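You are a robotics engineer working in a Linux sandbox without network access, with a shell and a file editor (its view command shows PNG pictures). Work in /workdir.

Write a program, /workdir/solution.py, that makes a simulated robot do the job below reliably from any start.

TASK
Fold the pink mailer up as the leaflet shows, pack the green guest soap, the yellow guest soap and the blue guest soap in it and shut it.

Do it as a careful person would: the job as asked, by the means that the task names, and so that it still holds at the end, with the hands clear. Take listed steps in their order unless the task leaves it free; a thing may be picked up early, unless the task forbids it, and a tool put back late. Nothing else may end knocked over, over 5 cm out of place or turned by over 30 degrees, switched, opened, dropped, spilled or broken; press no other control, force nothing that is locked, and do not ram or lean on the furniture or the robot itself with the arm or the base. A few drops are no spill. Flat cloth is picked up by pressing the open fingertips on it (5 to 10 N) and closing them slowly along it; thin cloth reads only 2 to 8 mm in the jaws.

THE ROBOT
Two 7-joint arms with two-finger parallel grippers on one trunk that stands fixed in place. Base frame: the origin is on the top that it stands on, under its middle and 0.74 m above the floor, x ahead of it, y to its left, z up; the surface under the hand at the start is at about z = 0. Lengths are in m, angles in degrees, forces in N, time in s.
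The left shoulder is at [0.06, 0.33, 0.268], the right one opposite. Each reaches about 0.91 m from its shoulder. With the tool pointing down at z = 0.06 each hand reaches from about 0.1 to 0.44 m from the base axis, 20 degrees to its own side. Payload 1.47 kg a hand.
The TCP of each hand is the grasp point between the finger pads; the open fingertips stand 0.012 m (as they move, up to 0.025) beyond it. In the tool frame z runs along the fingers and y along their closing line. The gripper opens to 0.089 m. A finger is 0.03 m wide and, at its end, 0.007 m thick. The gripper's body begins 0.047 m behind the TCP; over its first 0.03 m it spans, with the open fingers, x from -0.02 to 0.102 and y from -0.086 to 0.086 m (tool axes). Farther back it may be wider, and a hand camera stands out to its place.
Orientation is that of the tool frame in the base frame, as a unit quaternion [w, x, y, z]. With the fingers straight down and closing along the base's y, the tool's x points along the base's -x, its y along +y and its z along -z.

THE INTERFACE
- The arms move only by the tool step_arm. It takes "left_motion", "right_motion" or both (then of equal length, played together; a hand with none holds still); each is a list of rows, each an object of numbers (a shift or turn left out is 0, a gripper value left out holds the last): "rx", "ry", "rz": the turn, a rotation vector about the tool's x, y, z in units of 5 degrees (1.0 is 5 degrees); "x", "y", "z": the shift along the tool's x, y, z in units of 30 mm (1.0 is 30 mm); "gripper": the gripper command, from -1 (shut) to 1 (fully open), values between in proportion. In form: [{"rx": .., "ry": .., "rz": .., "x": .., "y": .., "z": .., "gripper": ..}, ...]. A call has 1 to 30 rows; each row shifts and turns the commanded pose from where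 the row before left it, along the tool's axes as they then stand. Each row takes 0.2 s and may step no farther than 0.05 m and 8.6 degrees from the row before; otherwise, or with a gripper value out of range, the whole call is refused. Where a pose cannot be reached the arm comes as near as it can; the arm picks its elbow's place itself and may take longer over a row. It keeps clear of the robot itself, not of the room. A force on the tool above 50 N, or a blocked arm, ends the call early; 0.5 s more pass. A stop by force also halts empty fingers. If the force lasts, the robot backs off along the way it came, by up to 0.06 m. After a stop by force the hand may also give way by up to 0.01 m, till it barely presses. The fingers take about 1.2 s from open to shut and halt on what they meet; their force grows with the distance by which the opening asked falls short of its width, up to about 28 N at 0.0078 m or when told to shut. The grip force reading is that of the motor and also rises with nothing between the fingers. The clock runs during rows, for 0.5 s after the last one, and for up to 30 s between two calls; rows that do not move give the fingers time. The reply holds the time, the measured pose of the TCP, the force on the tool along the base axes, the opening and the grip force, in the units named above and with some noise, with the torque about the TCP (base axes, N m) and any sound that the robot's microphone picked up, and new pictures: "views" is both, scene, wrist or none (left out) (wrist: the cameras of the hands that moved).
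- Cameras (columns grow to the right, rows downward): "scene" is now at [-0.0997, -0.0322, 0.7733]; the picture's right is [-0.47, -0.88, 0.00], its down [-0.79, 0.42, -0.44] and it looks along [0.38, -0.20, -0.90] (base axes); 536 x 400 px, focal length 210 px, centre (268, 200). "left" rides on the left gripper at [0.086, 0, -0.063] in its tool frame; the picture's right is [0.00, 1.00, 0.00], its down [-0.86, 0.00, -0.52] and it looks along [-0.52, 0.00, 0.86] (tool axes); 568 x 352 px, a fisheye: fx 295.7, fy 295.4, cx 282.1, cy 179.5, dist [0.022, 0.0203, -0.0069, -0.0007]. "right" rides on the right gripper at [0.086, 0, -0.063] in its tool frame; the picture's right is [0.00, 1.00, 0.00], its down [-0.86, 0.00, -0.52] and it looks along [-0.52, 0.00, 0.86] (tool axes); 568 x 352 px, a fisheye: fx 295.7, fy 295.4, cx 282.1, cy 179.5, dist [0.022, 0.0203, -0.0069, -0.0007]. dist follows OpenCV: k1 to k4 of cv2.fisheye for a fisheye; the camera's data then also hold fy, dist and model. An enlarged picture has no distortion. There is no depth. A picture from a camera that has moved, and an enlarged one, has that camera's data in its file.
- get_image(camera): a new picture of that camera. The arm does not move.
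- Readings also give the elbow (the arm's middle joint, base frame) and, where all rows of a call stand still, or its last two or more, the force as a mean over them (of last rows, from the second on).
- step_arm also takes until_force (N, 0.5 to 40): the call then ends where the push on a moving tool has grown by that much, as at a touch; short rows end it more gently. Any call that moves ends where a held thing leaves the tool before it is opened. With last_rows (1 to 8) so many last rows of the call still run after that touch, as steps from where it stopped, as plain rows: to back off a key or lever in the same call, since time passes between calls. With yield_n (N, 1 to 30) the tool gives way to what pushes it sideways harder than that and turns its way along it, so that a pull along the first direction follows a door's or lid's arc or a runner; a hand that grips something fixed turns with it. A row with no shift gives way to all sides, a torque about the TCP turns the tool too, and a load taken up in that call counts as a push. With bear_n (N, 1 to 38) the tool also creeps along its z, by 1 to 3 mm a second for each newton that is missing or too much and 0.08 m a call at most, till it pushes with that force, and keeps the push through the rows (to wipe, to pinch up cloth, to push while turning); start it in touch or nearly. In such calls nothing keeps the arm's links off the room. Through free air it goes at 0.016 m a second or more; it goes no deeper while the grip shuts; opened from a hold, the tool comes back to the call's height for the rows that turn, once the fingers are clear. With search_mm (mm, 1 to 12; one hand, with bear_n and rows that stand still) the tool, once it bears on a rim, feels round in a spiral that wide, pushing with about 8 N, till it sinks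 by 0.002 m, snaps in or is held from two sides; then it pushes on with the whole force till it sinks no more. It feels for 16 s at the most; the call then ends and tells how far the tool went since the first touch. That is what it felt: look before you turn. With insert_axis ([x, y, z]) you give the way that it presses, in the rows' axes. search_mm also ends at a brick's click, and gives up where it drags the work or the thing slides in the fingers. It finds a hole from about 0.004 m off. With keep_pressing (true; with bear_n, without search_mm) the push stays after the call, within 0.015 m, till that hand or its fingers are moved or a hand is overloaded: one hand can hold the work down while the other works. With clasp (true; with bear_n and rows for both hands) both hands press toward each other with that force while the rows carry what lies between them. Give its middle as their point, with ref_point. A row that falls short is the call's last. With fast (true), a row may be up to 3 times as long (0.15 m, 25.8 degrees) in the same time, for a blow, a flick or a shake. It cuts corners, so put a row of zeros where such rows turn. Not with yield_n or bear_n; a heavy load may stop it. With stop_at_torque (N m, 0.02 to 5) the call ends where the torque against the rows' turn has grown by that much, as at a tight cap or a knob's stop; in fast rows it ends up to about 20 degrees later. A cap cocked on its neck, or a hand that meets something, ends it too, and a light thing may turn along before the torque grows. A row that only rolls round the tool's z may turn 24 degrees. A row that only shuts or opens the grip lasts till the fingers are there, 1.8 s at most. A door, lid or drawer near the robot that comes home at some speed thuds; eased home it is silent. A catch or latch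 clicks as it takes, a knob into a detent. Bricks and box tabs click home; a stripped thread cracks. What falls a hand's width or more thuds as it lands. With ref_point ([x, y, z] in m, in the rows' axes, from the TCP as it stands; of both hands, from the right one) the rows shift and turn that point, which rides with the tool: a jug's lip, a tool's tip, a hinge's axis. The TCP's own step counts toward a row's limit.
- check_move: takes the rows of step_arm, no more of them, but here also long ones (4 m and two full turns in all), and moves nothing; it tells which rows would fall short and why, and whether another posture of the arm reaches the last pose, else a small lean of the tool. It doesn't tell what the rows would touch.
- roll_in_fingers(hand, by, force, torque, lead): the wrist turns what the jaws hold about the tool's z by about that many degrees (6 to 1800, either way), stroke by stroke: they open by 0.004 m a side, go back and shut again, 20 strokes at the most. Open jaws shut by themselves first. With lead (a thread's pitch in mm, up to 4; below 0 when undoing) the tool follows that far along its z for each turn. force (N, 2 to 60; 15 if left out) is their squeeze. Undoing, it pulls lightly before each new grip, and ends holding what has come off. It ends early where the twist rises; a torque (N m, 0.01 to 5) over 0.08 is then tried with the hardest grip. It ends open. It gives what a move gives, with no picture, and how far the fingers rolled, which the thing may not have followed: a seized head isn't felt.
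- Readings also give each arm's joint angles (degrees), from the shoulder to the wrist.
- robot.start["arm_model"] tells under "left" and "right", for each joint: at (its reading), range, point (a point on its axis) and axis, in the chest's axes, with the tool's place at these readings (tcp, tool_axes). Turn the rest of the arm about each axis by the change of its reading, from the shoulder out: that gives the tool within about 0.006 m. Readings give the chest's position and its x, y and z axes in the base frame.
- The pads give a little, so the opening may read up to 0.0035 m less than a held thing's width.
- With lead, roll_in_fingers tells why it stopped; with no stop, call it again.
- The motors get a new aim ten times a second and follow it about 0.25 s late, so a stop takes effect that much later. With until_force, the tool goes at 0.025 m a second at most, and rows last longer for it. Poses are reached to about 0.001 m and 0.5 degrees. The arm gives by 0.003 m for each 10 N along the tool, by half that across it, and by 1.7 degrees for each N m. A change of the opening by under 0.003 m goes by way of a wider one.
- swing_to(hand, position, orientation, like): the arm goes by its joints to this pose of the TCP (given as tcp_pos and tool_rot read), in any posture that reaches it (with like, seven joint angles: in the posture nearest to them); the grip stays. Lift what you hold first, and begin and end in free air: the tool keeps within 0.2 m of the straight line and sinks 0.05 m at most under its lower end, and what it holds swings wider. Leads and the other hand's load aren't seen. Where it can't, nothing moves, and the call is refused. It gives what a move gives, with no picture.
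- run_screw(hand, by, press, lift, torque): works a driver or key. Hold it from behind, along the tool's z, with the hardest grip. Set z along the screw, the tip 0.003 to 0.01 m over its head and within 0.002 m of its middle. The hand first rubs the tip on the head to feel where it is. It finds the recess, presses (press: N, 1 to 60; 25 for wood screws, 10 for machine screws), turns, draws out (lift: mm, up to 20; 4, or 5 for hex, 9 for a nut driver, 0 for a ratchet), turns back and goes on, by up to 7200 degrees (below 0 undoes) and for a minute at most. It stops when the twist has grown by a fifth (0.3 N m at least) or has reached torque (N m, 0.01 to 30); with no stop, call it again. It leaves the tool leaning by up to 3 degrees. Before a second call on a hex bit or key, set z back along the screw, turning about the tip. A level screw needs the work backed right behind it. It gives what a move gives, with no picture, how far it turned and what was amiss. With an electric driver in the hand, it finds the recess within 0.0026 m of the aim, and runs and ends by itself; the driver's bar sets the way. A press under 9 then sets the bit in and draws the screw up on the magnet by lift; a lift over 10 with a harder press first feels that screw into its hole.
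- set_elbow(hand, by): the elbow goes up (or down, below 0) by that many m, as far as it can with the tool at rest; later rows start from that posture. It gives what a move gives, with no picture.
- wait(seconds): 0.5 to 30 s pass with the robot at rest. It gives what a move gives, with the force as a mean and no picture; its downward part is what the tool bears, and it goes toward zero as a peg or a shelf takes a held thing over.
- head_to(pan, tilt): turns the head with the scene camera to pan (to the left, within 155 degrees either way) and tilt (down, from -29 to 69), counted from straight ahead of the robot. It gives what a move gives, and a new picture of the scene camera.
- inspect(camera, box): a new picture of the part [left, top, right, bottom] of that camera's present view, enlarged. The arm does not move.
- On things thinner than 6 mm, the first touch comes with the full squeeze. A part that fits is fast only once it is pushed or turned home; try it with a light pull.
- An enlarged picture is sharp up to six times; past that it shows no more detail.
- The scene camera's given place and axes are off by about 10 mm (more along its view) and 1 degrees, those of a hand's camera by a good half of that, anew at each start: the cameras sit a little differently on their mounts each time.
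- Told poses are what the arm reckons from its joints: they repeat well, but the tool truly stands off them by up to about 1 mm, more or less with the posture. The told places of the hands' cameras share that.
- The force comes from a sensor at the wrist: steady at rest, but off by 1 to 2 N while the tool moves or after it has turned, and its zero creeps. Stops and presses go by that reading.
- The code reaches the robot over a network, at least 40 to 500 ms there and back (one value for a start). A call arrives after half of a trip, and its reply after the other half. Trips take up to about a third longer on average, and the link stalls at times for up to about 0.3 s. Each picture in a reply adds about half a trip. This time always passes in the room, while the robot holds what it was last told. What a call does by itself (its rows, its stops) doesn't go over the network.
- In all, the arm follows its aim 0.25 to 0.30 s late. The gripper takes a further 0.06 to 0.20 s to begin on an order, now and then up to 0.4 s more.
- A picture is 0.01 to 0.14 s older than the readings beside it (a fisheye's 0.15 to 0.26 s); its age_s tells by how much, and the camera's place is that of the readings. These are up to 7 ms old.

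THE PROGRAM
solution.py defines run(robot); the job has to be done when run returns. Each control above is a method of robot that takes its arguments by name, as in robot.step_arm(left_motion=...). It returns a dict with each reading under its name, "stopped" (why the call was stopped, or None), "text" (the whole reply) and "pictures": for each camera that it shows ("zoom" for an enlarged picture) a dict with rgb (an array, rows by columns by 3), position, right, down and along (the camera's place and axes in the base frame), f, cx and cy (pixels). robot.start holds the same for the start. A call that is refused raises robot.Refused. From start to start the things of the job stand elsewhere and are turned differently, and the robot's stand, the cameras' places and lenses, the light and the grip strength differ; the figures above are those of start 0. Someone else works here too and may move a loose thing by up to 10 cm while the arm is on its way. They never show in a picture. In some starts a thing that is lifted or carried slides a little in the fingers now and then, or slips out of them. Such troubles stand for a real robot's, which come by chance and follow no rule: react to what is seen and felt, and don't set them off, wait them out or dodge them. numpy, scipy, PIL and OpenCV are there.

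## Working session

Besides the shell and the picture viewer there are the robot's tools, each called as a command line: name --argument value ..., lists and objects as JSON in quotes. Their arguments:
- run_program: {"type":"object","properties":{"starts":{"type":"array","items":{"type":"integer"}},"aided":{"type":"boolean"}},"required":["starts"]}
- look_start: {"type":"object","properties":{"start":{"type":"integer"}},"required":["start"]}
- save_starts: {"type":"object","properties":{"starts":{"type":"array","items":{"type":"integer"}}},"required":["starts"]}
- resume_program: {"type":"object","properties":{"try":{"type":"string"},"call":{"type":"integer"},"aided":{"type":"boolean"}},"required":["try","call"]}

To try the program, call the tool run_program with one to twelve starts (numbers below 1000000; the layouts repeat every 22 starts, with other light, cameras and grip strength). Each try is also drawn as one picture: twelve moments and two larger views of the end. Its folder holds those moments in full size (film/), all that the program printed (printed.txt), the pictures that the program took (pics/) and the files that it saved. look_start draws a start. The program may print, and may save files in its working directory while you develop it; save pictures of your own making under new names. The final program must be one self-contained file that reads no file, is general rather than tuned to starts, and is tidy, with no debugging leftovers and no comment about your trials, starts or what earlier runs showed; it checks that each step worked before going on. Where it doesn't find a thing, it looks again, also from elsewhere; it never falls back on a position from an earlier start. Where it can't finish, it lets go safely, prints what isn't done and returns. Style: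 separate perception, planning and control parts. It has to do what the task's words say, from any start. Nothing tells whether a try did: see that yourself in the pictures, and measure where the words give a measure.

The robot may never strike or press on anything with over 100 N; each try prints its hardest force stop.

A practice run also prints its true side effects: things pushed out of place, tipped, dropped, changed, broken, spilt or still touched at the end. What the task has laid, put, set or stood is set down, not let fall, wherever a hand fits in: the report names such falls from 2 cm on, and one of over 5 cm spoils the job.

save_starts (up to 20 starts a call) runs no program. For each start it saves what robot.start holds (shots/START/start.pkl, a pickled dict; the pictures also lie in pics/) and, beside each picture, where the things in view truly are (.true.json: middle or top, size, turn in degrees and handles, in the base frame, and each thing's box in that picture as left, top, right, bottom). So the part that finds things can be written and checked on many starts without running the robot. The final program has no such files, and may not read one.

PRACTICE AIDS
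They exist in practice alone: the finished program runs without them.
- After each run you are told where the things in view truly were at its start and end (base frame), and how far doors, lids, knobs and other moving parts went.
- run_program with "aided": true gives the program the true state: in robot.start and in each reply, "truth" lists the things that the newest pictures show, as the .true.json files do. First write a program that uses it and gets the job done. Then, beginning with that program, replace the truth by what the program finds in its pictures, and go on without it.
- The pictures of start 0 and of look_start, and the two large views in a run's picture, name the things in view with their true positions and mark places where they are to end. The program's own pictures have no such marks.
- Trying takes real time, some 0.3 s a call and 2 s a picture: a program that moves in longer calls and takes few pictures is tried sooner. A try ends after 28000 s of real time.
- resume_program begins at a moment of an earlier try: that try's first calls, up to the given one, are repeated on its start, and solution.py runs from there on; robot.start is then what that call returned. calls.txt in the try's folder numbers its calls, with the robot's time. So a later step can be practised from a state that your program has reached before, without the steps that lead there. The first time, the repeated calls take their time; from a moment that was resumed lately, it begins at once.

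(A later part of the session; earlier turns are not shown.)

```bash
cd /workdir && sed -n 1,88p src/b_perception.py && sed -n 175,200p src/b_perception.py && sed -n 270,504p src/b_perception.py
```

```text
# ======================================================================================================
# Perception: from pictures to the mailer, the soaps and the free table
# ======================================================================================================

# How much warmer (redder) and colder (bluer) than the mat a thing looks: never below, seldom below, usually,
# seldom above and never above.
HUES = {"paper": ((0.25, 0.32, 0.43, 0.54, 0.61), (-0.23, -0.16, -0.07, 0.02, 0.09)),
        "green": ((0, 0.08, 0.2, 0.32, 0.4), (-0.5, -0.36, -0.22, -0.15, -0.07)),
        "yellow": ((0.26, 0.36, 0.55, 1.5, 2), (-4, -3, -0.6, -0.3, -0.17)),
        "blue": ((0.02, 0.1, 0.22, 0.34, 0.42), (0.03, 0.1, 0.18, 1, 2))}


def ramp(values, zero, one):
    return np.clip((values - zero) / (one - zero), 0, 1)


def lookup(image, pixels):
    """The image's values at any array of (column, row) places; zero outside it."""
    return ndimage.map_coordinates(image, [pixels[..., 1], pixels[..., 0]], order=1)


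class View:
    """One picture with its camera, and maps of its colours; hues count from that of the green mat."""

    def __init__(self, camera, picture):
        self.camera = camera
        self.told_place = np.array(picture["position"]) * 1000
        self.told_axes = np.array([picture["right"], picture["down"], picture["along"]])
        self.told_focal = np.array([picture["f"], picture.get("fy", picture["f"])])
        self.centre = np.array([picture["cx"], picture["cy"]]) - 0.5
        self.fisheye = picture["dist"] if picture.get("model") == "fisheye" else None
        self.correct(np.zeros(7))

        red, green, blue = rgb = np.moveaxis(cv2.GaussianBlur(np.float32(picture["rgb"]), (0, 0), 0.7) + 4, 2, 0).copy()
        warm, cold = np.log(red / green), np.log(blue / green)
        greenish = (warm < -0.15) & (green > 30) & (green < 250)
        mat_hue = (np.median(warm[greenish]), np.median(cold[greenish])) if greenish.mean() > 0.02 else (-0.38, -0.06)
        warm, cold, light = warm - mat_hue[0], cold - mat_hue[1], (red + green + blue) / 3
        lit, bright, washed_out = ramp(light, 20, 32), ramp(light, 28, 44), ramp(rgb, 243, 255)

        def hues(usual_warm, usual_cold):
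            """Sunlight can wash a channel out; it is then taken to be as strong as a thing of that hue would make it."""
            excess = np.array([warm - usual_warm, 0 * warm, cold - usual_cold])
            lost = washed_out * (excess.max(0) - excess)
            return warm + lost[0] - lost[1], cold + lost[2] - lost[1]

        def looks_like(name):
            return bright * np.prod([np.interp(hue, limits, [0, 1, 1, 1, 0]) for hue, limits
                                     in zip(hues(*(limits[2] for limits in HUES[name])), HUES[name])], 0, np.float32)

        self.mat = lit * ramp(warm, 0.24, 0.14) * ramp(abs(cold), 0.15, 0.09)
        self.pink = lit * ramp(warm + 0.2 * washed_out[0] * ramp(green, 232, 212), 0.54, 0.66) * ramp(cold, -0.12, -0.03)
        self.paper, self.wrapper = looks_like("paper"), {colour: looks_like(colour) for colour in SOAPS}
        self.glare, self.other = washed_out[1], bright * (1 - self.mat) * (1 - self.pink)
        self.card = 1.3 * self.pink - 0.7 * self.mat - 0.3 * ramp(light, 35, 60)
        self.telling = np.ones_like(self.card)
        self.redness = red * math.exp(-mat_hue[0] - 0.42) + 0.5 * blue * math.exp(-mat_hue[1]) - 1.5 * green

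    def correct(self, error):
        """Takes in how the camera sits off its told place (3), is turned (3) and magnifies (1, per cent)."""
        self.place = self.told_place + error[:3] @ self.told_axes
        self.axes = turn(error[3:6]) @ self.told_axes
        self.focal = self.told_focal * (1 + error[6] / 100)

    def projection(self):
        return np.array([[self.focal[0], 0, self.centre[0]], [0, self.focal[1], self.centre[1]], [0, 0, 1]]) @ self.axes

    def discount(self, earlier, blank):
        """Sets aside what was pink and no part of the blank in an earlier view from here, as the leaflet's drawings."""
        beside = cv2.dilate(silhouette(earlier, blank.panel_frames()), np.ones((11, 11))) == 0
        decoys = cv2.dilate(np.float32(beside & (earlier.pink > 0.5)), np.ones((3, 3)))
        self.telling = 1 - cv2.warpPerspective(decoys, self.projection() @ np.linalg.inv(earlier.projection()),
                                               self.card.shape[::-1])
        self.card = np.minimum(self.card, self.telling)

    def pixels(self, points):
        seen = (points - self.place) @ self.axes.T
        if self.fisheye is None:
            scale = 1 / np.maximum(seen[..., 2], 1)
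        else:
            radius = np.hypot(seen[..., 0], seen[..., 1]) + 1e-9
            angle = np.minimum(np.arctan2(radius, seen[..., 2]), 1.5)
            scale = angle * np.polyval([*self.fisheye[::-1], 1], angle ** 2) / radius
        return self.centre + self.focal * seen[..., :2] * scale[..., None]


    def misses(self, frames):
        return ((self._marks(frames, self.faces)[self.kept, 0] - self.found) * self.normals).sum(1)


def fit_contours(views, build, values, spreads, reaches):
    """Fits the values, from which `build` makes a mailer, to the contours; `spreads` say how far each may be off."""
    prior = values = np.array(values, float)
    for reach in reaches:
        mailer = build(values)
        contours = [Contour(view, mailer, reach) for view in views]

        def misses(trial):
            frames = build(trial).panel_frames()
            return np.concatenate([contour.misses(frames) for contour in contours])

        start = misses(values)
        slopes = np.transpose([misses(values + step) - start for step in np.diag(spreads) / 100]) * 100
        change = np.zeros(len(values))
        for _ in range(5):
            weights = 1 / (1 + ((start + slopes @ change) / (0.25 * reach)) ** 2)
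            change = np.linalg.solve(slopes.T * weights @ slopes + 2 * np.eye(len(values)),
                                     -slopes.T @ (weights * start) - 2 * (values - prior) / spreads)
        values = values + change * spreads
    return values


                          np.concatenate([[50, 50, 20], *spreads]), (16, 12, 8, 5, 3, 3))
    return errors(values), build(values)


LEAST_LIKENESS = 0.45
SOAP_CORNERS = [(1, 1), (1, -1), (-1, -1), (-1, 1)] * SOAP_SIZE[:2] / 2
SOAP_RIM = outline_marks(SOAP_CORNERS)[:, 0]
SOAP_TOP = np.array([[(x, y, SOAP_SIZE[2]) for x in xs for y in np.linspace(-20, 20, 7)]
                     for xs in ((-32, -26, -20, -15), (15, 20, 26, 32), (-9, -3, 3, 9))])


def soap_contour(view, soap):
    """The pixels just inside and just outside a soap's silhouette: its near faces end at the foot, the others on top."""
    outward = np.trunc(1.001 * SOAP_RIM / SOAP_CORNERS[0])
    heights = SOAP_SIZE[2] * (((soap.local(view.place[:2]) - SOAP_RIM) * outward).sum(1) < 0)
    rings = [[np.column_stack([SOAP_RIM + way * by * outward, heights]) for by in (1.5, 3.5, 8)] for way in (-1, 1)]
    return view.pixels(soap.placed(np.array(rings)))


def sight_soap(view, colour, spots):
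    """Places near the spots, each with its score, where two ends of that colour show with a paper band between."""
    wrapper, sightings = view.wrapper[colour], []
    body = (np.minimum(wrapper + view.paper, 1) + view.other) / 2
    pixels = view.pixels(np.column_stack([spots, np.full(len(spots), SOAP_SIZE[2])]))

    def blurred(image, radius):
        return lookup(cv2.GaussianBlur(image, (0, 0), radius * view.focal[0] / view.place[2]), pixels)

    def score(values):
        soap = Frame(*values)
        top = view.pixels(soap.placed(SOAP_TOP))
        paper, glare = lookup(view.paper, top).mean(1), lookup(view.glare, top[:2]).mean()
        parts = [*lookup(wrapper, top[:2]).mean(1), paper[2] - (1 - glare) * paper[:2].mean()]
        inside, outside = lookup(body, soap_contour(view, soap)).mean((1, 2))
        return (min(parts) + np.mean(parts) + 2 * inside) / 4 - outside * (0.5 + glare)

    likely, starts = blurred(wrapper, 12) * blurred(view.paper, 12), []
    likely *= 1 - ramp(blurred(view.glare, 12), 0, 0.2) * np.interp(blurred(view.other, 40), [0.35, 0.85], [0.75, 1])
    while len(starts) < 100 and likely.max() > 0.045:
        spot = spots[likely.argmax()]
        likely[np.linalg.norm(spots - spot, axis=1) < 20] = 0
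        starts += sorted(([*spot, yaw] for yaw in range(0, 180, 15)), key=score)[-2:]
    for start in sorted(starts, key=score)[-8:]:
        value, place = climb(score, start, [8, 8, 12], 5)
        if value > LEAST_LIKENESS:
            whole = lookup(np.ones_like(body), soap_contour(view, Frame(*place))[1, 1]).all()
            sightings.append((value if whole else LEAST_LIKENESS - 0.05, Frame(*place)))
    return best_by_place(sightings)


def best_by_place(sightings):
    """The sightings that have no better one near them, the best first."""
    ranked = sorted(sightings, key=lambda one: -one[0])
    return [(value, soap) for rank, (value, soap) in enumerate(ranked)
            if all(np.linalg.norm(soap.xy - better.xy) > 30 for _, better in ranked[:rank])]


def on_soap(view, image, soap):
    return lookup(image, view.pixels(soap.placed(SOAP_TOP))).mean()


def match_soaps(sightings):
    """The best choice of at most one sighting for each colour, with no two in the same place."""
    def worth(choice):
        seen = [one for one in choice if one[1]]
        return sum(value for value, _ in choice) * (len(best_by_place(seen)) == len(seen))

    options = [best_by_place(seen) + [(LEAST_LIKENESS - 0.1, None)] for seen in sightings.values()]
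    return {colour: soap for colour, (_, soap) in zip(sightings, max(itertools.product(*options), key=worth)) if soap}


class Table:
    """A map of the table from above: how far the mat reaches, and where other things stand on it."""

    CELL, CORNER, SHAPE = 4, np.array([-400, -1000]), (280, 500)
    CELLS = CORNER + CELL * np.moveaxis(np.indices(SHAPE), 0, -1)

    def __init__(self, views, blank):
        points = np.dstack([self.CELLS, np.zeros(self.SHAPE)])
        green = np.any([ndimage.binary_opening(lookup(view.mat, view.pixels(points)) > 0.5) for view in views], 0)
        covered = np.linalg.norm(self.CELLS - blank.xy, axis=2) < 300
        covered[covered] = blank.distance(points[covered]) < 8
        self.bare = green | covered
        patches = ndimage.label(ndimage.binary_opening(self.bare, iterations=2))[0]
        mat = green & (patches == 1 + np.argmax(np.bincount(patches.ravel())[1:]))      # the blank may overhang
        outline = cv2.boxPoints(cv2.minAreaRect(np.float32(self.CELLS[mat])))
        self.low, self.high = np.sort(outline, 0)[1:3]
        self.inset = -outline_distance(self.CELLS.reshape(-1, 2), outline).reshape(self.SHAPE)
        self.open = np.minimum(self.inset, np.linalg.norm(self.CELLS[:, :, None] - POSTS, axis=3).min(2) - 60)
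        self.mark_things([])

    def mark_things(self, soaps):
        """Whatever hides the mat and is not known is a thing; a deep one may rise like the leaning leaflet."""
        for place, radius in [(post, 100) for post in POSTS] + [(soap.xy, 60) for soap in soaps]:
            self.bare |= np.linalg.norm(self.CELLS - place, axis=2) <= radius
        things = ndimage.binary_opening(~self.bare & (self.inset > 25), np.ones((4, 4)))
        outside, nearest = ndimage.distance_transform_edt(~things, self.CELL, return_indices=True)
        self.to_thing = outside - ndimage.distance_transform_edt(things, self.CELL)
        depth = ndimage.distance_transform_edt(things, (self.CELL, 1000))
        self.height = np.clip(2 * ndimage.maximum_filter(depth, (1, 15)), 65, 280)[tuple(nearest)]

    def at(self, layer, points):
        cells = (np.asarray(points)[..., :2] - self.CORNER) / self.CELL
        return ndimage.map_coordinates(layer, cells.reshape(-1, 2).T, order=1, mode="nearest").reshape(cells.shape[:-1])

    def spares_edge(self, path):
        """Whether fingertips on that path never catch on the table's far edge; leaning outward, they ride up on it."""
        inset = self.at(self.inset, path)
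        least, (outward, sideways) = np.minimum.accumulate(inset), np.array(path)[:, 4:6].T
        return ((least > 0) | (inset < np.maximum(least, -42) + 1) | (outward > 0.5 * abs(sideways) + 0.1)).all()

    def free_spots(self, spacing):
        every = np.s_[::spacing // self.CELL, ::spacing // self.CELL]
        return self.CELLS[every][np.minimum(self.inset, self.to_thing)[every] > 20]

    def free_ahead(self, y, half_width):
        """The x at which the first thing stands in a lane straight ahead."""
        x = self.CELLS[..., 0]
        return x[(self.to_thing < 0) & (x > 250) & (abs(self.CELLS[..., 1] - y) <= half_width)].min(initial=1000) - 2


class Scene:
    """All that is known of the things: the table's map, the mailer and the soaps by colour."""

    def __init__(self, table, mailer):
        self.table, self.mailer, self.soaps = table, mailer, {}

    def set_mailer(self, mailer):
        """The soaps that are in the mailer have come along with it."""
        before, self.mailer = self.mailer, mailer
        for soap in filter(before.contains, self.soaps.values()):
            soap.xy, soap.yaw = mailer.placed(before.local(soap.xy)), soap.yaw + mailer.yaw - before.yaw

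    def room_around(self, points, berth=0):
        """How near each point comes to the mast, the arms' bases and the strange things on the table."""
        x, y, z = np.moveaxis(points, -1, 0)
        mast, base = np.hypot(x, y), np.hypot(x - POSTS[1, 0], abs(y) - POSTS[1, 1])
        table = self.table
        return np.min([mast - 18, np.maximum(mast - 51, z - 80),
                       np.max([abs(x - 30) - 55, abs(y) - 25, abs(z - 90) - 12], 0),
                       base - 66 - berth, np.maximum(base - 115, abs(z - 270) - 80),
                       np.maximum(table.at(table.to_thing, points), (z - table.at(table.height, points)) / 2)], 0)

    def to_soaps(self, points, but=None):
        others = [soap_distance(soap, points) for colour, soap in self.soaps.items() if colour != but]
        return np.min(others + [np.full(points.shape[:-1], 1000)], 0)


class Eyes:
    """Takes the pictures and keeps the scene up to date."""

    def __init__(self, call):
        self.call, self.errors, self.scene = call, {}, None
        self.overview, self.backdrops, self.seen_closely = None, [], None

    def _view(self, camera, picture):
        view = View(camera, picture)
        view.correct(self.errors.get(camera, np.zeros(7)))
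        for earlier, blank in self.backdrops:
            if np.linalg.norm(view.place - earlier.place) < 5:
                view.discount(earlier, blank)
        return view

    def picture(self, camera):
        return self._view(camera, self.call("get_image", camera=camera)["pictures"][camera])

    def turn_head(self):
        self.overview = self._view("scene", self.call("head_to", pan=0, tilt=69)["pictures"]["scene"])

    def close_up(self, *mailers):
        """The part of the scene camera's view where the mailer may be, enlarged."""
        corners = self.overview.pixels(np.vstack([part for mailer in mailers for part in outlines(mailer.panel_frames())]))
        size = np.array(self.overview.pink.shape[::-1]) - 1
        half = size / 2 * min(1, ((np.ptp(corners, axis=0) + 0.22 * self.overview.focal) / size).max())
        middle = np.clip((corners.min(0) + corners.max(0)) / 2, half, size - half)
        box = np.int32([middle - half, middle + half]).ravel().tolist()
        return self._view("scene", self.call("inspect", camera="scene", box=box)["pictures"]["zoom"])

    def all_views(self):
        return [self.picture(camera) for camera in (*NAME.values(), "scene")]

    def survey(self, views):
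        """From several rounds of views: the cameras' errors, the blank, the soaps and the table's map."""
        blank = find_flat_blank(views[-3:])
        sharp = [view for view in views if view.camera != "scene"] + [self.close_up(blank)]
        self.errors, blank = calibrate(sharp, blank)
        for view in views:
            view.correct(self.errors[view.camera])
        self.scene, self.backdrops = Scene(Table(views, blank), blank), [(view, blank) for view in views[-3:]]
        self.find_soaps(sharp)

    def find_soaps(self, views):
        """Looks for every soap all over the mat; one that is hidden from view is taken to be where it was."""
        table, known, sightings = self.scene.table, self.scene.soaps, {}
        for colour in SOAPS:
            seen = [one for view in views for one in sight_soap(view, colour, table.CELLS[table.open > 8])]
            if colour in known:
                seen.append((1 if colour == self.seen_closely else LEAST_LIKENESS, known[colour]))
            sightings[colour] = [(value, soap) for value, soap in seen if table.at(table.open, soap.xy) > 8
                                 and all(on_soap(view, view.mat, soap) < 0.6 for view in views)]
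        self.scene.soaps, self.seen_closely = match_soaps(sightings), None
        table.mark_things([soap for soap in self.scene.soaps.values() if not known or table.at(table.to_thing, soap.xy) < 0])

    def look(self, expected):
        """Finds the mailer and the soaps anew; tells whether the mailer was recognised."""
        views, shapes = self.all_views(), (expected, self.scene.mailer)
        place = search_mailer(views, shapes, self.scene.table.free_spots(64))
        expected, before = (shape.moved(place) for shape in shapes)
        sharp = views[:2] + [self.close_up(before, expected)]
        found = read_folds(sharp, before, expected)
        if is_recognised(sharp, found):
            self.scene.set_mailer(found)
        self.find_soaps(sharp)
        return self.scene.mailer is found

    def confirm(self, camera):
        """A last glance before a hand lands: the mailer must still be where it was."""
        views, mailer = [self.picture(camera)], self.scene.mailer
        score, found = place_mailer(views, mailer)
        if found.off(mailer) > 12 and overlap(views, mailer) < 0.9 * score:
            raise Trouble("the mailer is no longer where it was")

    def confirm_soap(self, camera, colour):
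        """The soap as seen from right above it or, where glare blots it out, as it was seen before."""
        view, soap = self.picture(camera), self.scene.soaps.pop(colour)
        seen = sight_soap(view, colour, soap.xy + block_points((-11, 11), (-11, 11)))
        if not seen and on_soap(view, view.glare, soap) < 0.3:
            raise Trouble(f"the {colour} soap is no longer where it was")
        found = seen[0][1] if seen else soap
        found.yaw = soap.yaw + wrap(2 * (found.yaw - soap.yaw)) / 2
        self.scene.soaps[colour] = found
        if found.off(soap, 35) > 16:
            self.seen_closely = colour
            raise Trouble(f"the {colour} soap lies otherwise than planned for")
        return found
```

```bash
cd /workdir && cat src/a_base.py | sed -n 1,200p
```

```text
"""Fold the pink mailer as its leaflet shows, pack the three guest soaps in it and shut it.

Lengths are in mm, angles in degrees and forces in N. The file has five parts: models, perception,
planning, control and the job itself.

A hand's pose is an array of seven numbers: the point between its fingertips (x, y, z), the bearing of its
camera, the lean of its wrist toward x and toward y, and the gap between its fingers.
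"""
import functools
import heapq
import itertools
import math
import re

import cv2
import numpy as np
from scipy import ndimage
from scipy.spatial.transform import Rotation

# ======================================================================================================
# Models: geometry, the robot and the things
# ======================================================================================================

LEFT, RIGHT = -1, 1
NAME = {LEFT: "left", RIGHT: "right"}
WIDE = 88.8                                 # gap of the open fingers
PAD = 6.4                                   # thickness of a fingertip
BLADE = 15.0                                # half the width of a fingertip
TO_END, TO_MIDDLE, TO_FRONT = 0, 180, 270   # which way a hand's camera points over the mailer
BASE = {LEFT: np.array([60, 330]), RIGHT: np.array([60, -330])}
POSTS = np.array([(0, 0), *BASE.values()])  # the mast and the bases of the arms
SOAPS, SOAP_SIZE = ("green", "yellow", "blue"), np.array([70.0, 45.0, 20.0])


class Trouble(Exception):
    """An action did not go as planned."""


class Blocked(Trouble):
    """An arm could not follow its path."""


def sin(angle):
    return math.sin(math.radians(angle))


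def cos(angle):
    return math.cos(math.radians(angle))


def wrap(angle):
    return (angle + 180) % 360 - 180


def bearing(vector):
    return math.degrees(math.atan2(vector[1], vector[0]))


def spin(angle):
    return np.array([[cos(angle), -sin(angle)], [sin(angle), cos(angle)]])


def turn(rotation_vector):
    return Rotation.from_rotvec(np.radians(rotation_vector)).as_matrix()


def shifted(pose, xy=(0, 0), z=0):
    return pose + np.array([xy[0], xy[1], z, 0, 0, 0, 0])


def at_height(pose, z):
    return shifted(pose, z=z - pose[2])


def with_gap(pose, gap):
    return np.append(pose[:6], gap)


def finger_reach(gap):
    """How far the fingertips stand beyond the TCP."""
    return float(np.interp(gap, [0, 20, 40, 60, 75, WIDE], [24.5, 25.3, 24.3, 21.2, 17.4, 12.3]))


def tool_axes(pose):
    c, s = cos(pose[3]), sin(pose[3])
    return turn([-pose[5], pose[4], 0]) @ np.array([[c, s, 0], [s, -c, 0], [0, 0, -1]])


def tcp_of(pose):
    axes = tool_axes(pose)
    return pose[:3] - axes[:, 2] * finger_reach(pose[6]), axes


def drawn_back(pose, distance):
    return pose - np.append(tool_axes(pose)[:, 2] * distance, np.zeros(4))


def pose_change(a, b):
    change = b - a
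    change[3] = wrap(change[3])
    return change


def steps_needed(a, b, pace, turn_pace=7):
    change = pose_change(a, b)
    return max(1, math.ceil(np.linalg.norm(change[:3]) / pace), math.ceil(np.linalg.norm(change[3:6]) / turn_pace))


def between(a, b, steps):
    """Even steps from pose a to pose b; the fingers go to their new gap at once."""
    return [with_gap(b - pose_change(a, b) * (1 - k / steps), b[6]) for k in range(1, steps + 1)]


def sampled(path, pace, turn_pace):
    legs = [between(a, b, steps_needed(a, b, pace, turn_pace)) for a, b in zip(path, path[1:])]
    return sum(legs, [path[0]])


def block_points(*limits):
    """A grid of points through a block, given the low and high end along each axis."""
    lines = [np.linspace(low, high, 2 + int((high - low) / 22)) for low, high in limits]
    return np.stack(np.meshgrid(*lines), -1).reshape(-1, len(limits))


HAND_SHAPES = {}


def hand_points(pose):
    """Points that fill the hand: fingers, knuckles, body, plug and camera."""
    gap = round(pose[6])
    if gap not in HAND_SHAPES:
        half, body = gap / 2, 47.5 + finger_reach(gap)
        points = np.vstack([
            block_points((-BLADE, BLADE), (half, half + PAD), (0, 41)),
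            block_points((-8, 8), (half + PAD, half + 13.4), (10, 41)),
            block_points((-14, 14), (half, half + 26), (50, 60)),
            block_points((-7, 7), (40, 50 + 0.39 * gap), (58 + 0.15 * gap, 72 + 0.15 * gap)),
            block_points((-23, 23), (0, 48), (body, body + 30)),
            block_points((-30, 30), (0, 46), (body + 30, body + 75)),
            block_points((-32, 32), (0, 32), (body + 75, body + 220)),
            block_points((-53, -30), (0, 13), (body + 29, body + 75)),
            block_points((30, 80), (0, 10), (body + 45, body + 70)),
            block_points((72, 103), (0, 12), (body + 13, body + 50))])
        HAND_SHAPES[gap] = np.vstack([points * [1, 1, -1], points * [1, -1, -1]])
    return pose[:3] + HAND_SHAPES[gap] @ tool_axes(pose).T


class Frame:
    """A place and a turn on the table."""

    def __init__(self, x, y, yaw):
        self.xy, self.yaw = np.array([x, y], float), float(yaw)

    def way(self, X, Y):
        return spin(self.yaw) @ [X, Y]

    def point(self, X, Y, z=0):
        return np.append(self.xy + self.way(X, Y), z)

    def placed(self, points):
        return np.concatenate([points[..., :2] @ spin(self.yaw).T + self.xy, points[..., 2:]], -1)

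    def local(self, points):
        return np.concatenate([(points[..., :2] - self.xy) @ spin(self.yaw), points[..., 2:]], -1)

    def toward(self, other, part):
        return Frame(*(self.xy + (other.xy - self.xy) * part), self.yaw + wrap(other.yaw - self.yaw) * part)

    def off(self, other, radius=150):
        """How far a point at that radius may lie from where the other frame would put it."""
        return np.linalg.norm(self.xy - other.xy) + radius * abs(math.radians(wrap(self.yaw - other.yaw)))

    def pose(self, side, X, Y, z, camera, out=0, back=0, gap=0, at=(0, 0, 0)):
        """A pose as for the right hand, mirrored for the left one; `at` is the point of the fingers that is meant."""
        pose = np.array([*self.point(side * X, Y, z), self.yaw + 90 + side * (camera - 90),
                         *self.way(side * out, back), gap])
        if any(at):
            pose[:3] -= tool_axes(pose) @ [at[0], side * at[1], at[2]]
        return pose


def mailer_panels():
    """The flat blank: each panel's parent, a point of its crease, the way to its free edge, and its outline.

    X runs along the box toward the right arm, and Y from the middle of the bottom toward the lid.
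    """
    def across(half):
        return half + [(-x, y) for x, y in half[::-1]]

    def along(half):
        return half + [(x, -y) for x, y in half[::-1]]

    panels = {
        "bottom": (None, (0, 0), (0, 1), across([(103.2, -51.5), (103.2, 51.5)])),
        "front": ("bottom", (0, -51.5), (0, -1),
                  across([(100, -51.5), (100, -104.5), (11, -104.5), (8, -97), (3, -94)])),
        "back": ("bottom", (0, 51.5), (0, 1), across([(100, 51.5), (100, 104.5)])),
        "lid": ("back", (0, 104.5), (0, 1), across([(92, 104.5), (92, 204.3)])),
        "tuck": ("lid", (0, 204.3), (0, 1), across([(87.5, 204.3), (86.7, 232), (84.5, 240), (78.5, 247), (69, 250)])),
    }
```

```bash
cd /workdir && cat src/d_control.py
```

```text
# ======================================================================================================
# Control: moving the hands and feeling for contact
# ======================================================================================================

class Hands:
    """Drives both hands by poses, and keeps track of what they were last told."""

    def __init__(self, robot):
        self.robot, self.last = robot, robot.start
        self.aim = {side: self.measured(side) for side in NAME}
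        self.heard, self.busy = "", LEFT

    def call(self, name, **arguments):
        try:
            reply = getattr(self.robot, name)(**arguments)
        except self.robot.Refused as refusal:
            raise Trouble(str(refusal)) from None
        if "left_tcp_pos" in reply:
            self.last = reply
        self.heard += reply["text"]
        return reply

    def wait(self, seconds=0.5):
        self.call("wait", seconds=seconds)

    def gap(self, side):
        return self.last[NAME[side] + "_grip_width"] * 1000

    def force(self, side):
        return np.array(self.last.get(NAME[side] + "_mean force", self.last[NAME[side] + "_wrist_force"]))

    def measured(self, side, gap=None):
        w, x, y, z = self.last[NAME[side] + "_tool_rot"]
        axes = Rotation.from_quat([x, y, z, w]).as_matrix()
        gap, tail = self.gap(side) if gap is None else gap, -axes[:, 2]
        tip = np.array(self.last[NAME[side] + "_tcp_pos"]) * 1000 - tail * finger_reach(gap)
        lean = spin(bearing(tail))[:, 0] * math.degrees(math.acos(min(1, tail[2])))
        return np.array([*tip, bearing(turn([lean[1], -lean[0], 0]) @ axes[:, 0]), *lean, gap])

    def swing(self, side, pose, joints):
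        """Goes through free air to a pose, in the posture given."""
        self.grip(side, pose[6])
        tcp, axes = tcp_of(pose)
        x, y, z, w = Rotation.from_matrix(axes).as_quat().tolist()
        reply = self.call("swing_to", hand=NAME[side], position=(tcp / 1000).tolist(), orientation=[w, x, y, z],
                          like=joints.tolist())
        if reply["stopped"]:
            self.aim[side] = self.measured(side, pose[6])
            raise Trouble(reply["stopped"])
        self.aim[side] = pose

    def grip(self, side, gap):
        if gap != self.aim[side][6]:
            self.move({side: with_gap(self.aim[side], gap)})

    def _row(self, side, pose):
        (start, before), (end, after) = tcp_of(self.aim[side]), tcp_of(pose)
        rotation = np.degrees(Rotation.from_matrix(before.T @ after).as_rotvec())
        values = np.append(before.T @ (end - start) / 30, rotation / 5).round(7)
        row = dict(zip(("x", "y", "z", "rx", "ry", "rz"), values.tolist()))
        if pose[6] != self.aim[side][6]:
            row["gripper"] = float(np.clip(2 * pose[6] / WIDE - 1, -1, 1))
        self.aim[side] = pose
        return row

    def _timed(self, paths, pace):
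        """The poses row by row. The arms lag and would cut a sharp corner, so they rest there."""
        paths = {side: np.vstack([self.aim[side], path]) for side, path in paths.items()}
        rows, speed = {side: [] for side in paths}, None
        for leg in range(1, max(map(len, paths.values()))):
            ends = {side: path[np.minimum([leg - 1, leg], len(path) - 1)] for side, path in paths.items()}
            steps = max(steps_needed(a, b, pace) for a, b in ends.values())
            before, speed = speed, np.array([b[:3] - a[:3] for a, b in ends.values()]) / steps
            corner = leg > 1 and np.linalg.norm(speed - before) > 12
            for side, (a, b) in ends.items():
                rows[side] += [a] * (2 if corner else 0) + between(a, b, steps)
        return rows

    def move(self, paths, pace=35, alarms=6):
        """Moves one hand or both together through poses, by at most `pace` a row.

        Card that springs off a finger is reported as a lost load and halts both hands; so many alarms are passed over.
        """
        rest, self.busy = self._timed(paths, pace), min(paths)
        while any(rest.values()):
            rows = {NAME[side] + "_motion": [self._row(side, pose) for pose in rest[side][:30]] for side in rest}
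            reply = self.call("step_arm", **rows)
            if reply["stopped"] or "short by" in reply["text"] or "out of reach" in reply["text"]:
                row = re.search(r"row (\d+)", reply["text"])
                rest = {side: path[int(row.group(1)) - 1 if row else 0:] for side, path in rest.items()}
                idle = {side: self.aim[side] for side in NAME if side not in rest}
                self.aim = {side: self.measured(side, rest.get(side, [self.aim[side]])[0][6]) for side in NAME}
                if "left the tool" not in reply["text"]:
                    raise Blocked(reply["stopped"] or "a pose is out of reach")
                if not alarms:
                    raise Trouble(reply["stopped"])
                if idle:
                    self.move(idle, 2, alarms - 1)
                return self.move(rest, pace + 1, alarms - 1)
            rest = {side: path[30:] for side, path in rest.items()}

    def settle(self, *sides):
        """In free air, takes out what the hands have drifted from their aims."""
        goals = {side: self.aim[side] for side in sides}
        for _ in range(2):
            now = {side: self.measured(side, goal[6]) for side, goal in goals.items()}
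            off = {side: goal for side, goal in goals.items() if np.abs(pose_change(now[side], goal)).max() > 0.8}
            if off:
                self.aim.update({side: now[side] for side in off})
                self.move(off)

    def go(self, goals):
        self.move(goals)
        self.settle(*goals)

    def touch(self, poses):
        """Lands the fingertips gently on the table; gives the height at which each came to rest."""
        self.move({side: [shifted(pose, z=z) for z in (6, 4, 3, *np.arange(2.4, -2.1, -0.4))]
                   for side, pose in poses.items()})
        return {side: self.measured(side)[2] for side in poses}

    def press(self, side, force, brace=(0, 0)):
        """Presses on flat card below the hand, with no sideways load but `brace`."""
        pose, zero = self.aim[side], self.force(side)
        self.move({side: [at_height(pose, z) for z in (8, 6, 5, *np.arange(4.4, 1.9, -0.4), 1, -0.5, -2)]})
        felt = self.force(side) - zero
        more = force / max(felt[2], 8)
        self.move({side: shifted(at_height(pose, max(-14, 2.3 - 4.3 * more)), (felt[:2] * more + brace) / 2.3)}, 2)
        felt = self.force(side) - zero
        deeper = max(-14.5 - self.aim[side][2], min(0, felt[2] - force) / 3)
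        self.move({side: shifted(self.aim[side], (felt[:2] + brace) / 3.5, deeper)}, 2)

    def bear(self, side, way, force):
        """Lands 5 mm before an edge and pushes on it with that force; gives the depth of the push."""
        pose, zero = self.aim[side], self.force(side)[:2] @ way
        start, depth = at_height(pose, self.touch({side: at_height(pose, 0)})[side] - 0.6), force / 2.2
        for _ in range(4):
            self.move({side: [at_height(self.aim[side], start[2]), shifted(start, way * (5 + depth))]}, 2)
            lacking = force - (zero - self.force(side)[:2] @ way)
            if lacking < 0.8:
                return depth
            depth += min(3, lacking / 1.5)
        raise Trouble("the card's edge was not felt")

    def pinch(self, side, thickest):
        """Shuts the fingers on card."""
        self.grip(side, 0)
        if not 0.8 < self.gap(side) < thickest:
            raise Trouble("the fingers did not close on the card")

    def holds(self, side, widest):
        return self.aim[side][6] + 4 < self.gap(side) < widest + 4

    def set_down(self, side, path, widest):
        """Carries a soap along a path and lowers it gently at the end."""
        if not self.holds(side, widest):
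            raise Trouble("the fingers did not close on the soap")
        self.move({side: path[:-1]}, 16, alarms=0)
        self.settle(side)
        self.move({side: shifted(path[-1], z=8)}, 8, alarms=0)
        self.move({side: shifted(path[-1], z=-0.5)}, 1)

    def rise(self, side, height=CRUISE):
        """Lets go of any card and takes the hand straight up."""
        if self.aim[side][2] < height - 15:
            if self.aim[side][6] < 25 and self.gap(side) > 0.8:
                self.grip(side, max(30, self.gap(side) + 15))
            self.move({side: [shifted(self.aim[side], z=z) for z in (4, 8, 14)] + [at_height(self.aim[side], height)]})
```

```bash
cd /workdir && sed -n 200,322p src/a_base.py && grep -n "^def \|^class \|^    def " src/c_planning.py
```

```text
    }
    ear = [(100, 54.7), (143.5, 54.7), (147, 58), (147, 87.8), (123, 100.7), (100, 102.7)]
    wing = [(92, 107), (103, 110), (114, 118), (126, 131), (135.7, 148), (135.7, 182), (92, 197)]
    for side in NAME:
        for name, parent, outline in (
                ("front ear", "front", [(x, -y) for x, y in ear]),
                ("back ear", "back", ear),
                ("wing", "lid", wing),
                ("outer", "bottom", along([(103.2, 53), (156.2, 53)])),
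                ("top", ("outer", side), along([(156.2, 48.7), (163.2, 48.5)])),
                ("inner", ("top", side), along([(163.2, 48.5), (214.2, 47), (214.2, 10), (217, 8.5)]))):
            panels[name, side] = (parent, (side * outline[0][0], 0), (side, 0), [(side * x, y) for x, y in outline])
    return {name: (parent, crease, out, np.array(outline, float))
            for name, (parent, crease, out, outline) in panels.items()}


PANELS = mailer_panels()
HALF_CARD = 1.5


def outline_distance(points, outline):
    """How far flat points lie outside an outline; below zero inside it."""
    sides = np.roll(outline, -1, 0) - outline
    to = points[:, None, :2] - outline
    along = np.clip((to * sides).sum(2) / (sides * sides).sum(1), 0, 1)
    distance = np.linalg.norm(to - along[..., None] * sides, axis=2).min(1)
    cross = sides[:, 0] * to[..., 1] - sides[:, 1] * to[..., 0]
    crossings = ((to[..., 1] < 0) != (to[..., 1] < sides[:, 1])) & (cross * sides[:, 1] > 0)
    return np.where(crossings.sum(1) % 2, -distance, distance)


class Mailer(Frame):
    """Where the mailer lies and how far each of its creases is folded."""

    def __init__(self, x, y, yaw, folds=()):
        super().__init__(x, y, yaw)
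        self.folds = {**dict.fromkeys(PANELS, 0.0), **dict(folds)}

    def moved(self, place):
        return Mailer(*place.xy, place.yaw, self.folds)

    def folded(self, folds):
        return Mailer(*self.xy, self.yaw, {**self.folds, **dict(folds)})

    def contains(self, soap):
        return (abs(self.local(soap.xy)) < [100, 50]).all()

    def panel_frames(self):
        """For each panel, the turn and shift that take a point (X, Y, 0) of the flat blank to the base frame."""
        frames = {None: (turn([0, 0, self.yaw]), self.point(0, 0, HALF_CARD))}
        folds = turn([np.array([out[1], -out[0], 0]) * self.folds[name] for name, (_, _, out, _) in PANELS.items()])
        for fold, (name, (parent, crease, _, _)) in zip(folds, PANELS.items()):
            axes, origin = frames[parent]
            crease = np.append(crease, 0)
            frames[name] = axes @ fold, origin + axes @ (crease - fold @ crease)
        del frames[None]
        return frames

    def distance(self, points):
        """How near the points come to the card."""
        gaps = []
        for name, (axes, origin) in self.panel_frames().items():
            flat = (points - origin) @ axes
            beside = np.maximum(outline_distance(flat, PANELS[name][3]), 0)
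            gaps.append(np.hypot(beside, np.maximum(abs(flat[:, 2]) - HALF_CARD, 0)))
        return np.min(gaps, 0)


def soap_distance(soap, points):
    beyond = abs(soap.local(points) - [0, 0, SOAP_SIZE[2] / 2]) - SOAP_SIZE / 2
    return np.linalg.norm(np.maximum(beyond, 0), axis=-1)


class Arm:
    """The kinematics of one arm, worked out for several postures at once: one row of joint angles each."""

    def __init__(self, model, chest):
        self.at, self.limits = np.array(model["at"]), np.array(model["range"])
        self.points = (np.array([*model["point"], model["tcp"]]) + chest) * 1000
        self.axes = np.array(model["axis"]) / np.linalg.norm(model["axis"], axis=1)[:, None]
        self.tool = np.array(model["tool_axes"]).T

    def forward(self, joints):
        """A point on each joint's axis and then the TCP, the direction of each axis, and the tool's axes."""
        steps = turn((self.axes * (joints - self.at)[..., None]).reshape(-1, 3)).reshape(-1, 7, 3, 3)
        turns = np.stack(list(itertools.accumulate(steps.swapaxes(0, 1), np.matmul)), 1)
        links, axes = (np.einsum("nkij,kj->nki", turns, rest) for rest in (np.diff(self.points, axis=0), self.axes))
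        return np.cumsum(np.insert(links, 0, self.points[0], 1), 1), axes, turns[:, -1] @ self.tool

    def follow(self, joints, pose, swivels=None):
        """The postures that reach a pose with the least motion, and which of them do reach it.

        `swivels` are wishes for the third joint, which sets how far the elbow leans.
        """
        goal, wanted = tcp_of(pose)
        for _ in range(8 if swivels is None else 30):
            points, axes, tool = self.forward(joints)
            miss = np.hstack([(goal - points[:, -1]) / 300, Rotation.from_matrix(wanted @ tool.swapaxes(1, 2)).as_rotvec()])
            effect = np.dstack([np.cross(axes, points[:, -1:] - points[:, :-1]) / 300, axes])
            jacobian = effect.swapaxes(1, 2)
            inverse = effect @ np.linalg.inv(jacobian @ effect + 1e-4 * np.eye(6))
            step = np.degrees(inverse @ miss[..., None])[..., 0]
            if swivels is not None:
                step += (np.eye(7) - inverse @ jacobian)[:, 2] * (swivels - joints[:, 2])[:, None]
            size = np.abs(step).max(1)
            joints = joints + step * 15 / np.maximum(size, 15)[:, None]
            if size.max() < 1:
                break
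        return joints, size < 1

    def postures(self, pose, swivels):
        sense, heading = self.axes[0, 2], bearing(pose[:2] + 4 * pose[4:6] - self.points[0, :2])
        guess = [sense * heading, -25, 0, 145, 0, 50, sense * wrap(heading - pose[3])]
        joints, reached = self.follow(np.tile(guess, (len(swivels), 1)), pose, swivels)
        joints[:, 6] = wrap(joints[:, 6])
        return joints, reached

    def play(self, joints):
        """How many degrees a posture is from the joints' ends, from folding onto itself and from a dead point."""
        ends = np.minimum(joints - self.limits[:, 0], self.limits[:, 1] - joints).min(1)
        _, shoulder, swivel, elbow, roll, *_ = joints.T
        folding = self.limits[3, 1] - elbow - 0.25 * np.maximum(swivel - 15, 0) - 0.06 * np.maximum(roll, 0)
        return np.min([ends - 1, folding - 1, np.hypot(shoulder, abs(swivel) - 90) - 15], 0)
31:def sweep(start, end, step):
35:def through(*stages):
39:def card_point(folds, panel, X, Y, inward=0):
45:def lid_slope(folds):
49:def tuck_slope(folds):
53:def lid_chord(folds):
58:def side_chord(folds, side):
64:def side_curl(folds, side):
68:def finger_behind(mailer, side, contact, camera, out=0, back=0):
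77:def lid_finger(mailer, side, X, radius, slope, drop=0, lean=0):
83:def loosen_lid(mailer, side, bearing_pose):
92:def raise_lid(mailer, side):
94:    def finger(radius, slope):
102:def stand_lid(mailer, side, top):
109:def trim_lid(mailer, side, slope):
118:def overfold_back(mailer, side):
124:class Edge:
127:    def __init__(self, mailer, side, crease, out, along, length, gap):
132:    def pose(self, fold, push, corner=1, below=0, twist=5, roll=0, lean=0):
142:    def pry(self, push, harder, top, rise=7):
151:    def follow(self, folds, pushes):
157:def front_edge(mailer, side):
161:def side_edge(mailer, side):
165:def front_finger(mailer, side, fold, clear, X=70):
171:def fold_front(mailer, side, top, X=70):
177:def leave_front(mailer, side, top):
182:def ear_finger(mailer, side, wall, fold, clear=0, radius=36, camera=TO_FRONT, out=0, back=0):
189:def fold_back_ear(mailer, side):
191:    def slanted(fold, clear=0):
194:    def upright(fold, clear=0):
204:def fold_front_ear(mailer, side):
205:    def finger(fold, clear=0):
212:def side_grip(mailer, side, X, z, gap):
218:def roll_side(mailer, side):
226:    def finger(fold, bend, clear=0):
237:def roll_curled_side(mailer, side):
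239:    def fingers(fold, gap=72, out=0):
247:def pinch_side(mailer, side):
254:def pinch_side_low(mailer, side):
260:def tuck_grip(mailer, side, X, gap, above=0, depth=25, **folds):
266:def tuck_finger(side, mailer, clear):
273:def edge_finger(spot, camera, lean, mailer, clear):
279:def dig_risk(side, path):
287:def finger_path(finger, stages):
292:def slide(mailer, start, goal):
298:def fold_wing(mailer, side):
299:    def finger(fold, clear=0):
309:def fold_tuck(mailer, side):
311:    def finger(more, tuck):
320:def tuck_in(mailer, side):
322:    def fingers(slope, tuck, depth):
333:def lower_lid(mailer, side, slope):
335:    def finger(lid, clear=0):
342:class Grasp:
348:    def __init__(self, side, quarter, lean, skew):
354:    def squared(self, soap):
357:    def pose(self, soap, lift, gap):
362:    def path(self, stages):
366:class Planner:
369:    def __init__(self, start):
377:    def lay_out(self, scene):
394:    def leeway(self, side, joints):
405:    def way_in(self, side, pose):
415:    def rehearse(self, side, path):
420:    def best_posture(self, side, poses):
434:    def is_free(self, side, path, margin=4):
439:    def turning_places(self):
445:    def likely_clasps(self, start, goal):
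462:    def leans(self, side, spot, stages):
470:    def clasping_fingers(self, spots, stages):
482:    def next_slide(self, station):
509:    def in_the_way(self, soap, margin=25):
519:    def _passes(self, colour, grasp, stages, gap):
531:    def nearer_side(self, place):
534:    def can_carry(self, side, path, margin):
541:    def grasps(self, colour, soap, quarters, leans, skews=(0,)):
554:    def route(self, colour, grasp, ending):
588:    def free_slot(self, colour):
597:    def packing(self, colour):
611:    def is_handy(self, colour, spot):
616:    def is_parked(self, colour, spot):
621:    def spots(self, colour, grasp, is_wanted):
637:    def parking(self, colour):
```

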